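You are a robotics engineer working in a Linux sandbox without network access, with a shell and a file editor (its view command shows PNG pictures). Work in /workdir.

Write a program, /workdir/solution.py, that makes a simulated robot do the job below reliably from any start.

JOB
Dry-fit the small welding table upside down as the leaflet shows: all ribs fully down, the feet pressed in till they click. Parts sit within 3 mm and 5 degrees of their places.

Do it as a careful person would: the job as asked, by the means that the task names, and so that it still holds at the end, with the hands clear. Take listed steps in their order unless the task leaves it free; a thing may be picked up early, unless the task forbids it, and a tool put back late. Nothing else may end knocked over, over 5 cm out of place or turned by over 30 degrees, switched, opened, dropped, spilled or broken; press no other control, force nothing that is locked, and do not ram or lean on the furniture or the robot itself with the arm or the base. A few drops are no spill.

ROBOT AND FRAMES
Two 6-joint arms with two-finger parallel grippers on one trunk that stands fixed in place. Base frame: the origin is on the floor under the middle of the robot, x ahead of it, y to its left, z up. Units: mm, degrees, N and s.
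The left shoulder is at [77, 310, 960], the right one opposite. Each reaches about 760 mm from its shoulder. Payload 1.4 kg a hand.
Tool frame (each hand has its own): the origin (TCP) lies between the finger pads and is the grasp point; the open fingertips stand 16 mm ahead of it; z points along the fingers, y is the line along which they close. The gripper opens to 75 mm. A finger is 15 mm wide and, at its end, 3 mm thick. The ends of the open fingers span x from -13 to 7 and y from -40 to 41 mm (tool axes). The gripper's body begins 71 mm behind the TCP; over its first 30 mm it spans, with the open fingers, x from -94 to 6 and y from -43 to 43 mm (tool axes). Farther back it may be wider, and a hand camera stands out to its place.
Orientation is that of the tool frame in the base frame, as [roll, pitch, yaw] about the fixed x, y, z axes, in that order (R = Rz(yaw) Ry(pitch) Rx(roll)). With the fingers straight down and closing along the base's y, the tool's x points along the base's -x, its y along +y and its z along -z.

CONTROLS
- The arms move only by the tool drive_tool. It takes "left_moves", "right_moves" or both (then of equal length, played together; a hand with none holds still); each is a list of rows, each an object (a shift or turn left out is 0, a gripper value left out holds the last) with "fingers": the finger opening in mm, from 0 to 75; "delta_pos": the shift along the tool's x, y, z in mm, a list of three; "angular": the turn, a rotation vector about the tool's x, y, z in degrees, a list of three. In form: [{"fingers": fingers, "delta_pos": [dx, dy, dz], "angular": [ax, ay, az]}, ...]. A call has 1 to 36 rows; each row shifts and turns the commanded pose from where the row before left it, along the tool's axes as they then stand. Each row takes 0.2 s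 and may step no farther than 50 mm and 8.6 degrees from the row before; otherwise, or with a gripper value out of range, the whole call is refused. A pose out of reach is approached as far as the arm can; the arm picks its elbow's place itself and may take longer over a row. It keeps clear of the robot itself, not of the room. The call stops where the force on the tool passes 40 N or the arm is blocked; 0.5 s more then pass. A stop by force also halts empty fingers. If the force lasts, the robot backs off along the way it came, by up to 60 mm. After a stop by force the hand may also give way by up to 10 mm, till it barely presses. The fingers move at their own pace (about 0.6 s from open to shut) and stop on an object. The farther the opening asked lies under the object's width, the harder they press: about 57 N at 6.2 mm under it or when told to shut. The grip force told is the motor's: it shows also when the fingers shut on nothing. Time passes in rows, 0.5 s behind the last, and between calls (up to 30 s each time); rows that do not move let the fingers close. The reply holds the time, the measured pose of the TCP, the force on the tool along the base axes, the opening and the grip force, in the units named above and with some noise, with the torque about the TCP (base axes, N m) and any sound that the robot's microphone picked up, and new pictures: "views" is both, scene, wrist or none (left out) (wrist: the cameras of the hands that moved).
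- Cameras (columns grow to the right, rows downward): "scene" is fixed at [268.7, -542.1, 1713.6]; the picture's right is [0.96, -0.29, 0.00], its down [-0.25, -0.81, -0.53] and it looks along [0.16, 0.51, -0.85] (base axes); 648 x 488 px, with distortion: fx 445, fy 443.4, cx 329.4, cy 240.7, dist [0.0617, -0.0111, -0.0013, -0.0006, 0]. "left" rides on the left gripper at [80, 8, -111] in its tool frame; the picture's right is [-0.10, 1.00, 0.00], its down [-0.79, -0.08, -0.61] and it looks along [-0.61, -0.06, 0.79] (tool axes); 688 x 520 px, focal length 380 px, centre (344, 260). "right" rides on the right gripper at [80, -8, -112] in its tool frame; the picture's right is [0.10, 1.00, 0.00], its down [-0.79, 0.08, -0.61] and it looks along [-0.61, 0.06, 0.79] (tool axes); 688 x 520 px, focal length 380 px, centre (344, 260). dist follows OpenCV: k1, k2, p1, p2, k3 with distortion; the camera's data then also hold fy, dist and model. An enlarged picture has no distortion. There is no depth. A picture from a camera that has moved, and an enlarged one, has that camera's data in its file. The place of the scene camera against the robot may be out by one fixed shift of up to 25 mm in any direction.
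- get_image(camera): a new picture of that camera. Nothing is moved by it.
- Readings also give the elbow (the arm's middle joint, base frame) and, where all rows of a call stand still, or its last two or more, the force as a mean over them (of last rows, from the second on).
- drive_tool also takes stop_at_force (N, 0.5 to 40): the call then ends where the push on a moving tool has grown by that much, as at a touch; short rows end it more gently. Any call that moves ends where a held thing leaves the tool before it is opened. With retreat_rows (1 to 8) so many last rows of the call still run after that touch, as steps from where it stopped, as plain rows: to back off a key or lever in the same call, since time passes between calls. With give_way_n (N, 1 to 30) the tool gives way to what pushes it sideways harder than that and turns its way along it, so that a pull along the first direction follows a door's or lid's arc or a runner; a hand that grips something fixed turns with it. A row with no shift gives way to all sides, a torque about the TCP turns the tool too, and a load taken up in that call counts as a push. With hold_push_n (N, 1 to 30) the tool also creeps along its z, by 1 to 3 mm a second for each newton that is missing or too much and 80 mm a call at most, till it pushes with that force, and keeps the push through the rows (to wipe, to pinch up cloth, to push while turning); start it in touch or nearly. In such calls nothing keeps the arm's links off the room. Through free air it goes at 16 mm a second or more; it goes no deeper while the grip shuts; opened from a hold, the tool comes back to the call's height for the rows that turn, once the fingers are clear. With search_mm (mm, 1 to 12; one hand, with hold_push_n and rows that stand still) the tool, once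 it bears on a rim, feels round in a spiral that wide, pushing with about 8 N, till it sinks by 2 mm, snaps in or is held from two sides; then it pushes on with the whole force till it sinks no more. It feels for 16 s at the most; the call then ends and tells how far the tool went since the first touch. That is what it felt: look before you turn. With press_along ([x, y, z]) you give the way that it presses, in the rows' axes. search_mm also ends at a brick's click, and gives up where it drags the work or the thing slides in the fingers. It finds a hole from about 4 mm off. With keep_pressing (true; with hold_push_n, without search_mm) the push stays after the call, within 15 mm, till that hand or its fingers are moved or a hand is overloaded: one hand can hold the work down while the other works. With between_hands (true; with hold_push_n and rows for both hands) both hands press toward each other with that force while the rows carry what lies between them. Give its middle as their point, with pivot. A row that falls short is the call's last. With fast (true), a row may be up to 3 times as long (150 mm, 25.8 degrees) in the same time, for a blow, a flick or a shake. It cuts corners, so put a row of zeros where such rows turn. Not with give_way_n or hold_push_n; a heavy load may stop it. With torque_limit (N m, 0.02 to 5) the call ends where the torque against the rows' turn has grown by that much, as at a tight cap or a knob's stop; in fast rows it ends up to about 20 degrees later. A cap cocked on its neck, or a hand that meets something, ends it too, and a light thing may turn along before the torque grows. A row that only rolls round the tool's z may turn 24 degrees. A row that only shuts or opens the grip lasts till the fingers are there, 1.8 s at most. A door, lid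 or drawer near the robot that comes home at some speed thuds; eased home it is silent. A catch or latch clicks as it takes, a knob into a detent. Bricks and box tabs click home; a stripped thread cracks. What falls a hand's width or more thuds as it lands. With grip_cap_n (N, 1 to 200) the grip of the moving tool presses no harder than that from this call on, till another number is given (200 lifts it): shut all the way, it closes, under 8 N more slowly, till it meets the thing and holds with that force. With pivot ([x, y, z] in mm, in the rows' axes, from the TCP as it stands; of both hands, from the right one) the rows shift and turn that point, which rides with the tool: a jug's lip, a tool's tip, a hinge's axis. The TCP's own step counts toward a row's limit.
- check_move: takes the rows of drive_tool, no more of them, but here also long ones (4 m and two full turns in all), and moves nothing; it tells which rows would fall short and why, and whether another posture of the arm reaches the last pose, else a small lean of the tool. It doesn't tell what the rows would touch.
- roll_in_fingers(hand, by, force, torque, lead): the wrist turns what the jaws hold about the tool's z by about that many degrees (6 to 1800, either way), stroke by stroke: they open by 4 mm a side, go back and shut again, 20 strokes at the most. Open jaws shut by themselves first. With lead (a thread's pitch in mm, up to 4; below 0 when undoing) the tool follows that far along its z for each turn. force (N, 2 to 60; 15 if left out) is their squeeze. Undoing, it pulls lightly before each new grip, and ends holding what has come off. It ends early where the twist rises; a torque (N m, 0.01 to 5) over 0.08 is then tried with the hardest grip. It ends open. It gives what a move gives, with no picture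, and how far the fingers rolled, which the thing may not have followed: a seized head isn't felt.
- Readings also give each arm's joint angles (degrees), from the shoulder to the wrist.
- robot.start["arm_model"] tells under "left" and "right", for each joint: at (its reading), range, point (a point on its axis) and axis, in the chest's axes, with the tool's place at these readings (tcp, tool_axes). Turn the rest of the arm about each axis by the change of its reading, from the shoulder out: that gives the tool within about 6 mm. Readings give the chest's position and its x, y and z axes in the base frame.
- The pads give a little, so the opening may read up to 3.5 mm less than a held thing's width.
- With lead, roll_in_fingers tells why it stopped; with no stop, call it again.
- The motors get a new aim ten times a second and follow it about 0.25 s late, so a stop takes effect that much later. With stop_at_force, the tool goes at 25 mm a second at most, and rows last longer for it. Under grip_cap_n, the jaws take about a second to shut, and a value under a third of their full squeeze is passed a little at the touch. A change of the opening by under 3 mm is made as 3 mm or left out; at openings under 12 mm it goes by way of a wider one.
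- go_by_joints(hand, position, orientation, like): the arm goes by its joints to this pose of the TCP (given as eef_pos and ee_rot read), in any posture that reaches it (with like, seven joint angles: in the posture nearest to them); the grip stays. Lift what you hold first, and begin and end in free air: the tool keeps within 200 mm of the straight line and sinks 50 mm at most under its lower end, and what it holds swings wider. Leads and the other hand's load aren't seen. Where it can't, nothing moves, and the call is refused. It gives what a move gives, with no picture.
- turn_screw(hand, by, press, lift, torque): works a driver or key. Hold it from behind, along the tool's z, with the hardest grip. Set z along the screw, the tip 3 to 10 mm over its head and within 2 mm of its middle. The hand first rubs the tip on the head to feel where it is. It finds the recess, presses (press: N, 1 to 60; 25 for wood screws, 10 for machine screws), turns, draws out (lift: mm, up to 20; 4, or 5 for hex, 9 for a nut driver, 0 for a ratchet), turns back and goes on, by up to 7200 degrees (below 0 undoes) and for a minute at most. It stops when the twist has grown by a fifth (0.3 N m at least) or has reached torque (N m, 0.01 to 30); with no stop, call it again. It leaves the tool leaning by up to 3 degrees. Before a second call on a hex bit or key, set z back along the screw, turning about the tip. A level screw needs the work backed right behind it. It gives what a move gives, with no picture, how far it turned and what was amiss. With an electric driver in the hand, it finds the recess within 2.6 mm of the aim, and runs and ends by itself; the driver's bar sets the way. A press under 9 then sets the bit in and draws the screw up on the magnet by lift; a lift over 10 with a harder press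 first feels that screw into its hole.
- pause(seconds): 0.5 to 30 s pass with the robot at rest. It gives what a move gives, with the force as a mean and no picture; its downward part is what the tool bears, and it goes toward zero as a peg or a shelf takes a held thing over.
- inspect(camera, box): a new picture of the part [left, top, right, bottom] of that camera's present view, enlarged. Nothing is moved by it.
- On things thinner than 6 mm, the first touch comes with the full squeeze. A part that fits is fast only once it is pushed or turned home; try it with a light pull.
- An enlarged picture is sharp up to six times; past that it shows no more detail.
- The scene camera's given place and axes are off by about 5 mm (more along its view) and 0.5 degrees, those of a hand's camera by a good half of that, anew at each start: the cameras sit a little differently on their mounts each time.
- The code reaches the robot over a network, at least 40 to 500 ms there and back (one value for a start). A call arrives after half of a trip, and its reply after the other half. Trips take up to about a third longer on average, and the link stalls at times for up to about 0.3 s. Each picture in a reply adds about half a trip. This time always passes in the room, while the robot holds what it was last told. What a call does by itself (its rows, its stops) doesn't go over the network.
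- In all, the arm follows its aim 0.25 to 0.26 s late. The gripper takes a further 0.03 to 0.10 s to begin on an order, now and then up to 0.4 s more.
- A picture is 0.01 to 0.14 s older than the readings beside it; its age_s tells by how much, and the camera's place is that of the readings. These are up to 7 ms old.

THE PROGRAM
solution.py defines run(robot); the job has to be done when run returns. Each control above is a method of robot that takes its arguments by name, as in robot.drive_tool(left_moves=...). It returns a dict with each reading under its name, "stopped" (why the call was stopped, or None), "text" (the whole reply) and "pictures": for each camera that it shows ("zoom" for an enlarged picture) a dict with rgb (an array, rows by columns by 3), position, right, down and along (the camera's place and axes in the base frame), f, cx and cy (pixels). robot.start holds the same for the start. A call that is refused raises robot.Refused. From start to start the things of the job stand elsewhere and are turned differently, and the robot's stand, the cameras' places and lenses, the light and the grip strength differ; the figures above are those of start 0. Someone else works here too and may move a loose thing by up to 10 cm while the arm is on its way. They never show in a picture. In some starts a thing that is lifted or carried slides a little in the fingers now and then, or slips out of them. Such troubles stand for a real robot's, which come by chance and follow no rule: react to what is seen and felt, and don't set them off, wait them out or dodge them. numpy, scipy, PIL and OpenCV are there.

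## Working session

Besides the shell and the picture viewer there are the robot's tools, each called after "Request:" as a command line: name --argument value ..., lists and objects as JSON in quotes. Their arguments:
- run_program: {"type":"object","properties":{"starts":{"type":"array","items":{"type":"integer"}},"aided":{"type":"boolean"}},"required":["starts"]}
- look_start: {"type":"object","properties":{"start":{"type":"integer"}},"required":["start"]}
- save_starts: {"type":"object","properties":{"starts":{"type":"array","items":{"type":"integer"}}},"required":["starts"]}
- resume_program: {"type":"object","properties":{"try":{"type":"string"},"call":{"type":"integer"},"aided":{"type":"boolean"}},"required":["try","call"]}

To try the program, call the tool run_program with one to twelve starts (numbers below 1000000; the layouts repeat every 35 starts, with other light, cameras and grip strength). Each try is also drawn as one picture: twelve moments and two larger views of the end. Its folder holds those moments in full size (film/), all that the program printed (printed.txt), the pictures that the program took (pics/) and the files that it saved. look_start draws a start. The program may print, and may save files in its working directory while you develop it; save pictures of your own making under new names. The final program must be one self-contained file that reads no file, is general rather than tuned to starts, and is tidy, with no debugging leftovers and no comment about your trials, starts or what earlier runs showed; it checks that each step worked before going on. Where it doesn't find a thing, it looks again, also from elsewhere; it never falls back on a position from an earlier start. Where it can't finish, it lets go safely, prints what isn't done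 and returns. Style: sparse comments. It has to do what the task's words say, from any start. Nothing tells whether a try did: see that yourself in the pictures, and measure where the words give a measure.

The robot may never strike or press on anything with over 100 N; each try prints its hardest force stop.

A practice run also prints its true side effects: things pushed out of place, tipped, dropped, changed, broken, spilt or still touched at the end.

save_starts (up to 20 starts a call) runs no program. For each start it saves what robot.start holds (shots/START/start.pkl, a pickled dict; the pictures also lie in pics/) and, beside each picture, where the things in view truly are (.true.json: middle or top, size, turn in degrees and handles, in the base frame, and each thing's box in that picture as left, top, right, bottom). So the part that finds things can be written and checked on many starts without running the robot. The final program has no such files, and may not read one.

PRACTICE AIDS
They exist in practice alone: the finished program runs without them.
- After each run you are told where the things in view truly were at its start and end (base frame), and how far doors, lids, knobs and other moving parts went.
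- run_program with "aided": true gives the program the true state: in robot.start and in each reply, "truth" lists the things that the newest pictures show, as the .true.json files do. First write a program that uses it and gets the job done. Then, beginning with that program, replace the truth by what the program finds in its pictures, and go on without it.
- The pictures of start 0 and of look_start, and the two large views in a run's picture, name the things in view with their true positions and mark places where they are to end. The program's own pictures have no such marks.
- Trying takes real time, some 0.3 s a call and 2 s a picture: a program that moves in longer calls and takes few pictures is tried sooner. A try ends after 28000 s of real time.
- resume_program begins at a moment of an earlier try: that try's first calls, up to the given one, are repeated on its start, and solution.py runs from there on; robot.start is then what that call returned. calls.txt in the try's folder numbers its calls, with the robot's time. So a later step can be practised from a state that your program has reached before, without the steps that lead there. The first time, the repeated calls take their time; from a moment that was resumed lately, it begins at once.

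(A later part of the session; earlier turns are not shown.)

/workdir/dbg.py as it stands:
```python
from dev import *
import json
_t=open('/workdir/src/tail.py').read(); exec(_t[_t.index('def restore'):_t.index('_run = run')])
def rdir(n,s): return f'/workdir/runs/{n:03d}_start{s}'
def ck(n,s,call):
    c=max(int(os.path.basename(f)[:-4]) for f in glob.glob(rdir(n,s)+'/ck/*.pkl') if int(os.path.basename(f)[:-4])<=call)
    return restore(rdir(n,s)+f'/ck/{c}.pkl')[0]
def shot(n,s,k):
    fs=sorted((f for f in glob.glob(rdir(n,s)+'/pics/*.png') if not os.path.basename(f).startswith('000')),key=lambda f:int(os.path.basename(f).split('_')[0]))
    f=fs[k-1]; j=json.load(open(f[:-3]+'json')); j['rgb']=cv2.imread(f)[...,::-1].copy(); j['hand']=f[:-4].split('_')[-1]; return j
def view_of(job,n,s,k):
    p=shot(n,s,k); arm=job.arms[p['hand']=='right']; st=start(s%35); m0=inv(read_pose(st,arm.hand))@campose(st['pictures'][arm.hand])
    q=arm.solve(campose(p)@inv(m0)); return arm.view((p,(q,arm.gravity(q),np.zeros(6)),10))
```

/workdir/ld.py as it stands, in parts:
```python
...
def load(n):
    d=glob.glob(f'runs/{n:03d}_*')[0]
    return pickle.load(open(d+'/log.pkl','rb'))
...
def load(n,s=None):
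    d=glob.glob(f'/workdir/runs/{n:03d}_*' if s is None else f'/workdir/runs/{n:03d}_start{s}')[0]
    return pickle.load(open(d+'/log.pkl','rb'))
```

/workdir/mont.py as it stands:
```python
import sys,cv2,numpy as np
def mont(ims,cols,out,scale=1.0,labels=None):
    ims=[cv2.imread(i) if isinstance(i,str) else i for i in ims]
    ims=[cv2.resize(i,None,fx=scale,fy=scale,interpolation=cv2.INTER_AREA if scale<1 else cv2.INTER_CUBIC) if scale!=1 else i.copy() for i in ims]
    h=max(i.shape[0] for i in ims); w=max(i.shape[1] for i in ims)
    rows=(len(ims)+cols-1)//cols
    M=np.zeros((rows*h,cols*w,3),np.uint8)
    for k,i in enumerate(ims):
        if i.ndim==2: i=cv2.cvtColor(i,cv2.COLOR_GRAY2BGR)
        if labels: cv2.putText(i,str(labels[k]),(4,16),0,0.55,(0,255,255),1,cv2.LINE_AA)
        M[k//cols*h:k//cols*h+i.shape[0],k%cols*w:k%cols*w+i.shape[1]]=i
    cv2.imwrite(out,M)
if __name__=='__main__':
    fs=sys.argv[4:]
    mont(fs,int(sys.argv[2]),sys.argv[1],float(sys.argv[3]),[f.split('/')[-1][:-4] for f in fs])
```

```bash
cd /workdir; ./L 19 25 "" 70; ./L 19 18 "HOP|seen|check|REPLY|Trouble|END" 30
```

```text
124 263 check 1.00 121.43 [-0.0 0.4 -0.2 -1.2 0.0 0.1] #46
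124 263 HOP long left True 1.82 [418.4 205.5 797.5] [374.6 -83.4 790.0] [-0.9 -10.0]
141 306 poised [1.3 -3.8 9.8 -6.1 -0.1 0.0]
142 308 landed [-1.4 -2.8 6.3 -5.9 0.2 -0.1]
143 311 pushed [-1.8 12.0 6.1 -3.8 0.3 0.2]
144 314 upright [-1.0 4.0 6.0 0.4 0.2 -0.1]
145 316 lowered [-0.7 2.5 5.8 0.3 0.3 -0.1] 0
146 319 lowered [0.3 -1.3 1.0 0.0 -0.1 0.3] 0
148 319 seen [-0.0 0.3 0.2 0.1 0.0 0.3]
152 328 check 1.00 58.87 [0.1 -0.3 -0.1 0.1 0.1 0.2] #54
152 328 HOP cross right True 2.01 [479.4 -326.0 792.5] [420.3 -4.5 790.0] [-0.9 -10.0]
160 355 REPLY drive_tool None 
169 374 poised [0.2 -0.3 47.6 -0.1 -0.2 -0.0]
170 376 landed [-1.8 1.0 38.3 0.1 0.3 0.0]
171 378 lowered [-0.3 0.9 18.1 0.2 0.1 0.2] 0
172 379 lowered [-0.1 1.3 1.3 0.0 -0.1 0.2] 0
174 379 seen [0.2 0.1 0.7 0.2 -0.1 0.1]
178 388 check 0.98 47.18 [-0.0 0.4 -0.5 1.9 -0.1 0.0] #62
178 388 HOP cross right True 1.76 [473.7 -397.6 792.9] [355.1 6.2 790.0] [-0.9 -10.0]
193 427 poised [0.7 0.0 46.8 0.0 0.2 0.0]
194 429 landed [-0.9 1.9 42.0 -0.0 0.2 0.1]
195 430 lowered [-0.7 1.9 27.1 0.3 0.2 0.1] 0
196 432 lowered [-0.7 2.0 21.5 0.3 0.1 0.1] 0
197 433 lowered [-0.8 1.6 21.4 0.1 0.0 0.0] 0
198 437 lowered [-0.2 -0.3 12.9 0.2 -0.0 0.4] 0
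199 438 lowered [-0.1 0.1 0.1 0.1 -0.1 0.2] 0
201 438 seen [-0.0 0.6 0.1 0.3 -0.2 0.0]
205 447 check 1.00 46.63 [-0.0 0.2 0.1 1.2 -0.1 0.1] #70
205 447 HOP cross right True 3.78 [470.7 -433.4 792.7] [521.3 -19.8 790.0] [-2.5 -30.0]
223 495 poised [1.7 -0.7 49.3 -0.3 -0.2 -0.0]
224 497 landed [-2.0 2.7 38.3 0.5 0.6 -0.0]
225 498 lowered [-0.9 3.0 23.2 0.4 0.3 0.3] 0
226 500 lowered [-0.6 1.9 21.9 0.3 -0.2 0.1] 0
227 504 lowered [-1.6 -0.0 8.1 0.2 0.5 0.3] 0
228 505 lowered [-0.8 -0.0 0.9 0.1 -0.1 0.2] 0
230 505 seen [0.8 0.4 0.5 0.3 -0.2 0.4]
234 514 check 0.90 71.54 [-0.1 -0.1 0.6 -0.3 -0.1 0.1] #78
234 514 HOP cross right True 2.47 [476.7 -361.9 792.6] [486.5 -14.3 790.0] [-1.7 -20.0]
254 569 poised [0.5 0.3 46.8 0.2 0.2 0.2]
255 571 landed [-1.6 2.2 38.3 0.5 0.4 -0.0]
256 572 lowered [-0.6 3.0 22.3 0.7 0.0 0.2] 0
257 574 lowered [0.0 3.6 21.9 0.6 -0.1 0.1] 0
258 578 lowered [-1.3 0.1 8.8 0.3 0.1 0.3] 0
259 579 lowered [-0.7 0.7 0.5 0.2 0.1 0.1] 0
261 579 seen [0.4 0.5 0.6 0.4 -0.2 0.1]
265 588 check 0.90 81.48 [-0.1 0.2 1.1 0.2 0.3 0.1] #86
265 588 HOP cross right True 1.67 [482.3 -290.2 792.4] [290.0 17.2 790.0] [-0.9 -10.0]
272 607 REPLY drive_tool None 
283 632 poised [0.5 -0.6 46.3 -0.1 -0.1 -0.0]
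284 634 landed [-1.6 0.5 41.0 0.2 0.4 -0.1]
285 636 lowered [-0.4 1.2 24.4 0.1 -0.1 -0.1] 0
286 637 lowered [-0.4 0.9 7.6 0.1 -0.0 0.0] 0
287 639 lowered [-0.3 0.8 0.5 -0.1 0.0 0.1] 0
289 639 seen [-0.2 0.2 0.9 0.0 0.1 -0.1]
293 648 check 1.00 81.12 [-0.0 0.1 0.6 2.3 0.2 0.0] #94
293 648 HOP cross right True 1.64 [485.1 -254.4 792.5] [254.3 22.7 790.0] [-0.9 -10.0]
300 671 REPLY drive_tool None 
311 696 poised [-0.1 1.3 46.5 -0.0 -0.0 0.0]
312 698 landed [-2.0 1.0 39.1 0.1 0.6 -0.0]
313 700 lowered [-1.7 1.3 22.3 0.0 0.4 -0.1] 0
314 701 lowered [0.1 1.3 5.7 0.1 -0.0 0.1] 0
315 703 lowered [0.0 0.9 -0.1 0.1 0.1 -0.0] 0
317 703 seen [-0.1 0.4 0.1 0.2 -0.1 -0.0]
321 712 check 0.96 85.62 [-0.0 0.0 0.9 -0.1 0.2 0.0] #102
321 712 HOP leg left True 2.46 [420.2 401.5 861.0] [514.0 49.0 866.0] [-1.7 -20.0]
323 722 REPLY drive_tool None 
325 723 CRASH Traceback (most recent call last):
    raise Trouble('not there')
<run_path>.Trouble: not there
325 723 END cpu 23.86
    raise Trouble('the fingers missed the holes')
<run_path>.Trouble: the fingers missed the holes
63 140 END cpu 10.90
```

```bash
cd /workdir; W=160 ./L 19 18 "." 26 | head -16; W=160 ./L 19 25 "spot|watch|held" 14; cat > t33.py <<'EOF'
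from dbg import *
E=pickle.load(open(rdir(19,25)+'/events.pkl','rb'))
EOF
python mont.py v/m.png 2 1.0 runs/019_start25/ov/103.jpg runs/019_start25/ov/099.jpg runs/019_start25/ov/051.jpg runs/019_start18/ov/024.jpg
```

```text
50 106 plate 1.00 148.17 0.60 [0.8 0.5 0.3 0.0 -0.0 -0.0] [0.1 -0.1 0.0] #23
51 110   still [-0.0 -1.8 -2.8] [-2.4 4.3 -1.9 1.9 -2.1 -0.4] [0.0 0.0 0.0 0.0 0.0 0.0]
52 113   still [1.0 1.1 2.2] [-0.1 -2.6 0.1 -1.4 -0.9 1.2] [1.1 -1.9 0.9 -0.9 0.9 0.2]
53 116   still [-0.6 -0.2 -0.7] [0.5 2.0 -2.9 4.1 0.8 0.2] [1.1 -0.8 0.8 -0.3 1.4 -0.3]
54 116 plate 1.00 165.83 1.01 [0.2 0.6 -0.1 -0.1 -0.0 -0.0] [0.1 -0.2 -0.0] #24
55 120   still [-1.4 -2.3 -2.5] [-1.4 0.7 4.3 -1.5 -0.7 -1.0] [0.9 -1.7 2.1 -2.1 1.0 -0.4]
56 123   still [0.9 0.8 -0.1] [-0.1 2.1 -3.6 0.9 -0.3 0.4] [1.5 -2.0 0.2 -1.4 1.3 0.0]
57 126   still [-0.9 0.3 -0.5] [1.0 -0.1 1.3 -0.5 0.3 0.6] [1.6 -2.9 1.8 -1.8 1.5 -0.1]
58 129   still [1.6 -0.2 2.2] [-1.7 -3.8 2.9 -4.3 -1.2 -0.9] [1.1 -2.9 1.2 -1.6 1.3 -0.4]
59 132   still [-1.4 -0.9 -1.1] [0.3 0.1 2.0 0.8 0.3 0.3] [1.9 -1.2 -0.1 0.4 1.8 0.0]
60 136 in holes [1.8 -1.0 3.2 0.1 -0.3 0.2]
61 137 web 19.60 [1.9 -0.7 3.6 0.2 -0.3 0.2]
63 140 CRASH Traceback (most recent call last):
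  File "solution.py", line 1692, in run
    _run(robot)
    ~~~~^^^^^^^
261 579 held cross 1.00 36.92 [0.3 -0.0 -0.3 0.1 -0.3 0.1] [0.3 0.1 0.5 0.2 0.4 0.1] #84 #85
267 595 spot cross 0.91 76.29 [-0.3 0.2 1.4 -0.2 0.3 0.1] #87
271 606 watch 3.17 1.00 0.81 [119.6 156.6 936.0]
275 613 held cross 0.90 104.40 [2.3 0.5 -1.8 -0.3 0.4 -0.1] [0.2 0.2 0.3 0.2 0.2 0.2] #88 #89
278 617 held cross 0.93 102.67 [-0.1 -0.0 -0.4 -0.1 -0.3 -0.1] [0.2 0.1 0.2 0.1 0.2 0.1] #90 #91
289 639 held cross 0.87 87.43 [0.1 -0.0 0.3 0.1 0.0 -0.0] [0.2 0.1 0.3 0.1 0.2 0.1] #92 #93
295 655 spot cross 0.78 72.22 [-1.0 -0.1 0.7 -0.1 0.2 -0.0] #95
299 666 watch 3.18 1.00 0.78 [119.1 156.4 936.0]
303 677 held cross 0.94 108.47 [2.3 0.5 -1.7 -0.4 0.1 -0.2] [0.2 0.1 0.3 0.1 0.2 0.1] #96 #97
306 681 held cross 0.96 118.78 [-0.2 -0.1 -0.1 -0.0 0.1 -0.1] [0.2 0.1 0.2 0.1 0.2 0.1] #98 #99
317 703 held cross 0.93 102.46 [0.2 -0.0 0.2 -0.0 -0.1 -0.0] [0.2 0.1 0.2 0.1 0.2 0.1] #100 #101
325 723 spot leg 0.00 0.00 [0.0 0.0 0.0 0.0 0.0 0.0] #103
    self.spot(arm, part)
  File "solution.py", line 1319, in spot
```

View /workdir/v/m.png

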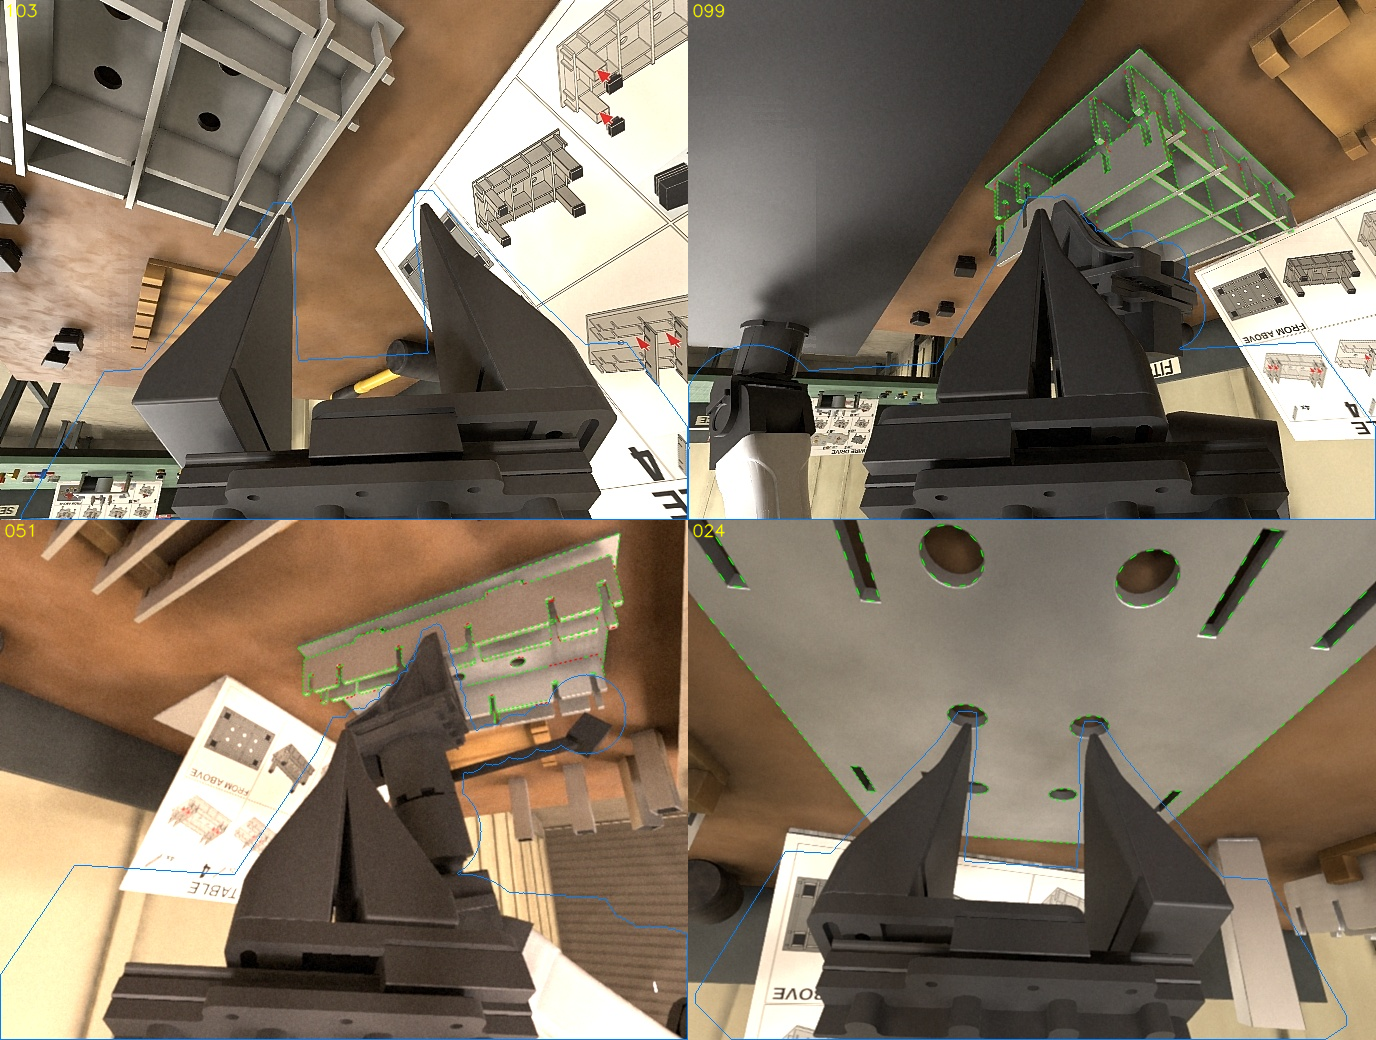

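```bash
cd /workdir; grep -n "short" runs/019_start25/calls.txt | head -3; python - <<'EOF'
import re,numpy as np
np.set_printoptions(precision=2,suppress=True,linewidth=200)
for d in ('019_start25','019_start18'):
    R=[];prev=-9;k=0
    for l in open(f'runs/{d}/log.txt'):
        if 'still' in l:
            v=[float(x) for x in re.findall(r'-?\d+\.?\d*',l)]; k=k+1 if v[0]==prev+1 else 0; prev=v[0]; R.append([k]+v[2:])
    R=np.array(R)
    for k in range(4):
        X=R[R[:,0]==k]
        if len(X): print(d,k,len(X),'pos',X[:,1:4].mean(0),X[:,1:4].std(0),'q+trim',(X[:,4:10]-X[:,10:]).mean(0),(X[:,4:10]-X[:,10:]).std(0))
EOF
grep -n "dither\|1.6" e5.py | head; W=150 ./L 19 25 "plate|pressed" 40 | awk 'NR%3==0'
```

```text
019_start25 0 30 pos [ 0.32 -0.33 -0.32] [0.98 1.05 2.11] q+trim [-0.18  1.26 -0.92  0.07 -0.41 -1.25] [0.88 2.03 4.32 3.79 0.98 1.75]
019_start25 1 14 pos [-0.   -0.78 -0.52] [1.19 0.65 1.43] q+trim [-0.73  0.56  0.85 -0.66 -0.6  -1.55] [0.92 2.54 5.18 3.75 1.02 1.62]
019_start25 2 10 pos [ 0.57  0.14 -0.35] [1.04 1.29 1.87] q+trim [-0.61  2.12 -1.98  0.43 -0.71 -1.92] [1.08 3.03 6.43 4.21 0.86 2.21]
019_start25 3 7 pos [-0.76 -0.14 -0.56] [1.38 0.99 1.89] q+trim [-0.46  1.    0.27  1.11 -0.39 -1.91] [0.97 3.28 6.95 5.44 1.14 1.5 ]
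019_start18 0 2 pos [-0.7  -2.05 -2.65] [0.7  0.25 0.15] q+trim [-2.35  3.35  0.15  1.25 -1.9  -0.5 ] [0.05 0.95 2.05 0.65 0.2  0.1 ]
019_start18 1 2 pos [0.95 0.95 1.05] [0.05 0.15 1.15] q+trim [-1.4  1.7 -2.3  0.9 -1.7  0.7] [0.2 2.4 1.5 1.4 0.1 0.3]
019_start18 2 2 pos [-0.75  0.05 -0.6 ] [0.15 0.25 0.1 ] q+trim [-0.6   2.8  -2.1   2.85 -0.9   0.6 ] [0.   0.   1.6  1.55 0.3  0.1 ]
019_start18 3 1 pos [ 1.6 -0.2  2.2] [0. 0. 0.] q+trim [-2.8 -0.9  1.7 -2.7 -2.5 -0.5] [0. 0. 0. 0. 0. 0.]
16:        for name,amp,n in (('a',1.6,10),('b',2.2,14),('c',1.3,6),('d',1.6,20)):
174 379 plate 0.91 454.86 1.52 [0.3 0.0 -0.0 0.1 0.1 0.0] [-0.0 0.1 0.1] #61
187 413 plate 0.91 458.01 3.22 [0.6 -0.4 0.2 0.1 0.1 0.0] [-0.4 -0.1 0.0] #65
192 423 plate 0.90 645.98 0.80 [0.1 -0.1 -0.1 0.1 0.1 0.0] [0.1 0.0 0.0] #66
205 447 plate 0.90 637.35 0.77 [-0.1 -0.2 0.2 0.0 -0.0 0.1] [0.0 0.0 0.1] #70
218 480 plate 0.93 559.32 0.65 [-0.2 -0.0 0.0 -0.1 0.0 0.0] [0.1 -0.2 -0.1] #75
230 505 pressed 0.90 270.92 [-0.1 0.3 0.5 -0.1 0.1 -0.0] #76
243 540 plate 0.86 565.51 0.83 [-0.3 0.5 0.2 0.0 0.0 -0.1] [-0.2 0.1 -0.0] #80
261 579 plate 0.92 528.83 0.10 [0.0 -0.1 -0.1 0.0 -0.0 -0.0] [-0.1 0.0 -0.0] #85
275 613 plate 0.93 380.09 6.59 [-0.8 0.4 -0.7 -0.2 -0.2 -0.0] [0.1 0.3 -0.0] #89
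278 617 plate 0.89 486.07 0.33 [0.1 0.1 0.2 -0.0 0.0 -0.0] [-0.0 0.0 -0.0] #90
293 648 plate 0.89 494.89 1.53 [-0.1 -0.4 -0.1 -0.1 -0.1 0.0] [0.4 -0.0 -0.0] #94
306 681 plate 0.94 352.66 0.45 [0.1 -0.1 0.1 0.0 0.0 -0.0] [-0.1 0.0 -0.0] #99
317 703 pressed 0.89 284.05 [0.6 -0.4 -0.2 -0.1 -0.2 -0.1] #100
```

```bash
cd /workdir && ls && wc -l src/*.py
```

```text
L
__pycache__
build.sh
cal.pkl
chk.py
conf.json
dbg.py
dev.py
e1.py
e2.py
e3.py
e4.py
e5.py
ed.py
fing.pkl
lag.pkl
ld.py
meas.pkl
mont.py
o1.pkl
o1.txt
o2.pkl
o2.txt
pics
runs
sc
shots
solution.py
src
start0
stats.py
t1.py
t10.py
t11.py
t12.py
t13.py
t14.py
t15.py
t16.py
t17.py
t18.py
t19.py
t2.py
t20.py
t21.py
t22.py
t23.py
t24.py
t25.py
t26.py
t27.py
t28.py
t29.py
t3.py
t30.py
t31.py
t32.py
t33.py
t4.py
t5.py
t6.py
t7.py
t8.py
t9.py
truth.py
v
  156 src/arm.py
   34 src/exp.py
  122 src/find.py
  246 src/fit.py
  383 src/job.py
  125 src/kin.py
   83 src/model.py
  187 src/plan.py
   96 src/scene.py
   82 src/shapes.py
  105 src/space.py
  109 src/tail.py
 1728 total
```

```bash
cd /workdir && cat src/arm.py
```

```text
class Trouble(Exception):
    pass


class Lost(Trouble):
    """The held part has left the fingers."""


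class Arm(Model):
    STIFFNESS = np.array([75, 75, 75, 10, 10, 10.0])
    FRICTION = np.array([0.3, 0.8, 0.6, 0.5, 0.4, 0.4])

    def __init__(self, robot, hand):
        super().__init__(robot.start, hand)
        self.robot, self.hand, self.side = robot, hand, 1 if hand == 'left' else -1
        self.mount = inv(read_pose(robot.start, hand)) @ camera_pose(robot.start['pictures'][hand])
        self.tool, self.held, self.load = Node(np.eye(4)), None, 0.0
        self.q, self.slack, self.effort, self.trim = self.solve(read_pose(robot.start, hand)), *np.zeros((3, 6))
        self.read(robot.start)
        self.sync()

    def read(self, reply, shaken=False):
        q = self.solve(read_pose(reply, self.hand))
        self.slack, self.q = np.clip(self.slack + (q - self.q) / 0.3, -1, 1) * (not shaken), q
        self.gap, self.force, self.text = reply[self.hand + '_finger_gap'], np.array(reply[self.hand + '_ft_force']), reply['text']
        self.expect(self.tool, q, self.gravity(q) - self.effort, self.slack)

    def sync(self):
        """Sets the commanded pose to the measured one, after a call that did not run to its end."""
        self.sent = np.clip(self.q + self.spring(self.carrying(self.q)), self.LOW + 1, self.HIGH - 1)
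        for lift in (0, 4, 12):
            T = shifted(self.fk(self.sent), (0, 0, lift))
            try:
                reply = self.robot.go_by_joints(hand=self.hand, position=T[:3, 3].tolist(),
                                                orientation=Rot.from_matrix(T[:3, :3]).as_euler('xyz', degrees=True).tolist())
            except self.robot.Refused:
                continue
            self.sent = self.solve(T)
            break
        else:
            self.sent, reply = self.q, self.robot.pause(seconds=0.5)
        self.effort = self.carrying(self.q)
        self.read(reply)

    def exerting(self, q, point, force, twist=0.0):
        """The joint torques (N m) that exert a force at a point of the tool frame, and a torque about the vertical."""
        J = self.jacobian(q, apply(self.fk(q), point))
        force = np.asarray(force, float) @ self.ends(self.theta)[0][:3, :3]
        return (J[..., :3] * force[..., None, :]).sum(-1) / 1000 + J[..., 5] * twist

    def carrying(self, q):
        middle = apply(self.held.T, self.held.shape.hull.mean(0)) if self.held else np.zeros(3)
        return self.exerting(q, middle, (0, 0, self.load))

    def spring(self, effort):
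        return np.degrees(effort / self.STIFFNESS)

    def joints_for(self, T, extra=0.0):
        q = self.aim(T)
        return self.aim(T, self.gravity(q) - self.carrying(q) - extra)

    def play(self, qs, extra=0.0, fingers=None, nudge=0.0, shaken=False):
        """Takes the arm through joint readings, one a row. The soft joints get a lead for the load and the extra torques."""
        qs = np.atleast_2d(qs)
        efforts = self.carrying(qs) + extra
        rows = []
        for q in np.clip(qs + self.spring(efforts) + self.trim + nudge, self.LOW + 0.5, self.HIGH - 0.5):
            D = inv(self.fk(self.sent)) @ self.fk(q)
            count = 1 + int(max(np.linalg.norm(D[:3, 3]) / 42, np.linalg.norm(rotv(D)) / 7.5))
            poses = self.fk(np.linspace(self.sent, q, count + 1))
            rows += [{'delta_pos': D[:3, 3].tolist(), 'angular': rotv(D).tolist()} for D in np.linalg.inv(poses[:-1]) @ poses[1:]]
            self.sent = q
        if fingers is not None:
            rows[0]['fingers'] = fingers
        self.effort, self.wanted = efforts[-1], qs[-1]
        for i in range(0, len(rows), 36):
            reply = self.robot.drive_tool(**{self.hand + '_moves': rows[i:i + 36]})
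            if reply['stopped']:
                break
        self.read(reply, shaken)
        if self.held and self.gap < 0.8:
            part, self.held, self.load = self.held, None, 0.0
            self.sync()
            raise Lost(part)
        if reply['stopped']:
            self.sync()
        return not reply['stopped']

    def glide(self, qs, extra=0.0, fingers=None, settle=False):
        """Plays a path with a lead for the joints' friction, or ends it in a fading shake that takes the friction out."""
        heading = np.diff(np.vstack([self.q, qs]), axis=0)
        nudge = 0.8 * self.FRICTION * np.tanh(heading * self.LEVER / (0.05 * np.linalg.norm(heading * self.LEVER, axis=1, keepdims=True) + 0.1))
        if settle:
            shake = np.r_[np.linspace(1.6, 0.5, 10) * (-1) ** np.arange(10), 0]
            qs, nudge = np.vstack([qs, np.tile(qs[-1], (11, 1))]), np.vstack([nudge, shake[:, None] * self.FRICTION])
        return self.play(qs, extra, fingers, nudge, settle)

    def line(self, T, step=6.0, **options):
        """Moves the tool straight to its true pose T."""
        d = twist(inv(self.tool.T) @ T)
        count = 1 + int(max(np.linalg.norm(d[:3]), 3 * np.linalg.norm(d[3:])) / step)
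        return self.glide(self.joints_for(between(self.tool.T, T, np.linspace(0, 1, count + 1)[1:])), **options)

    def swing(self, T, fingers=None):
        """Moves by the joints, for use high over the bench."""
        return self.travel(np.linspace(self.q, self.joints_for(T), 30), np.full(30, 40.0), fingers)

    def bear(self, poses, point, forces, twist=0.0, shake=0.0):
        """Goes through tool poses while exerting forces at a point of the tool frame; shaking takes the joints' friction out."""
        extra = self.exerting(self.aim(poses), point, forces, twist)
        shake = shake * (-1) ** np.arange(len(poses)) * np.minimum(np.arange(len(poses))[::-1] / 3, 1)
        return self.play(self.joints_for(poses, extra), extra, None, shake[:, None] * self.FRICTION, shake.any())

    def travel(self, qs, clearance, fingers=None, settle=False):
        """Follows a planned way, slowly at its ends and where it is narrow."""
        along = np.r_[0, np.cumsum(np.linalg.norm(np.diff(qs, axis=0) * self.LEVER, axis=1))]
        limit = np.clip(clearance * 1.3, 8, 34 if self.held else 46)
        limit[[0, -1]] = 6
        pace = np.sqrt((limit ** 2 + 16 * np.abs(along[:, None] - along)).min(1))
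        rows = np.r_[0, np.cumsum(np.diff(along) * 2 / (pace[1:] + pace[:-1]))]
        at = np.linspace(0, rows[-1], 2 + int(rows[-1]))[1:]
        return self.glide(np.array([np.interp(at, rows, q) for q in qs.T]).T, fingers=fingers, settle=settle)

    def hold_still(self, T, point=(0, 0, 0), within=0.9):
        """Brings a point of the tool frame to rest where the pose T has it."""
        for _ in range(5):
            self.line(T, settle=True)
            note('  still', apply(self.tool.T, point) - apply(T, point), (self.q - self.wanted) * 10, self.trim * 10)
            self.trim = np.clip(self.trim - 0.45 * (self.q - self.wanted), -2.5, 2.5)
            if np.linalg.norm((apply(self.tool.T, point) - apply(T, point)) * (1, 1, 0.5)) < within:
                break

    def grip(self, opening):
        for _ in range(2):
            reply = self.robot.drive_tool(**{self.hand + '_moves': [{'fingers': opening}, {}]})
            if not reply['stopped']:
                break
        self.read(reply)

    def picture(self):
        return self.robot.get_image(camera=self.hand)['pictures'][self.hand]

    def view(self, shot=None):
        """A new picture, tied to the hand, or the view of a shot (picture, readings, opening) with a pose of its own."""
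        if shot:
            view = View(shot[0], self.expect(Node(np.eye(4)), *shot[1]), self.mount, shot[2])
        else:
            view = View(self.picture(), self.expect(self.tool, *self.tool.reading), self.mount, self.gap)
        view.arm = self
        return view

    def balls(self):
        held = self.held and (self.held.shape, self.held.T)
        return arm_balls(self, self.q, self.tool.T, self.gap, held)
```

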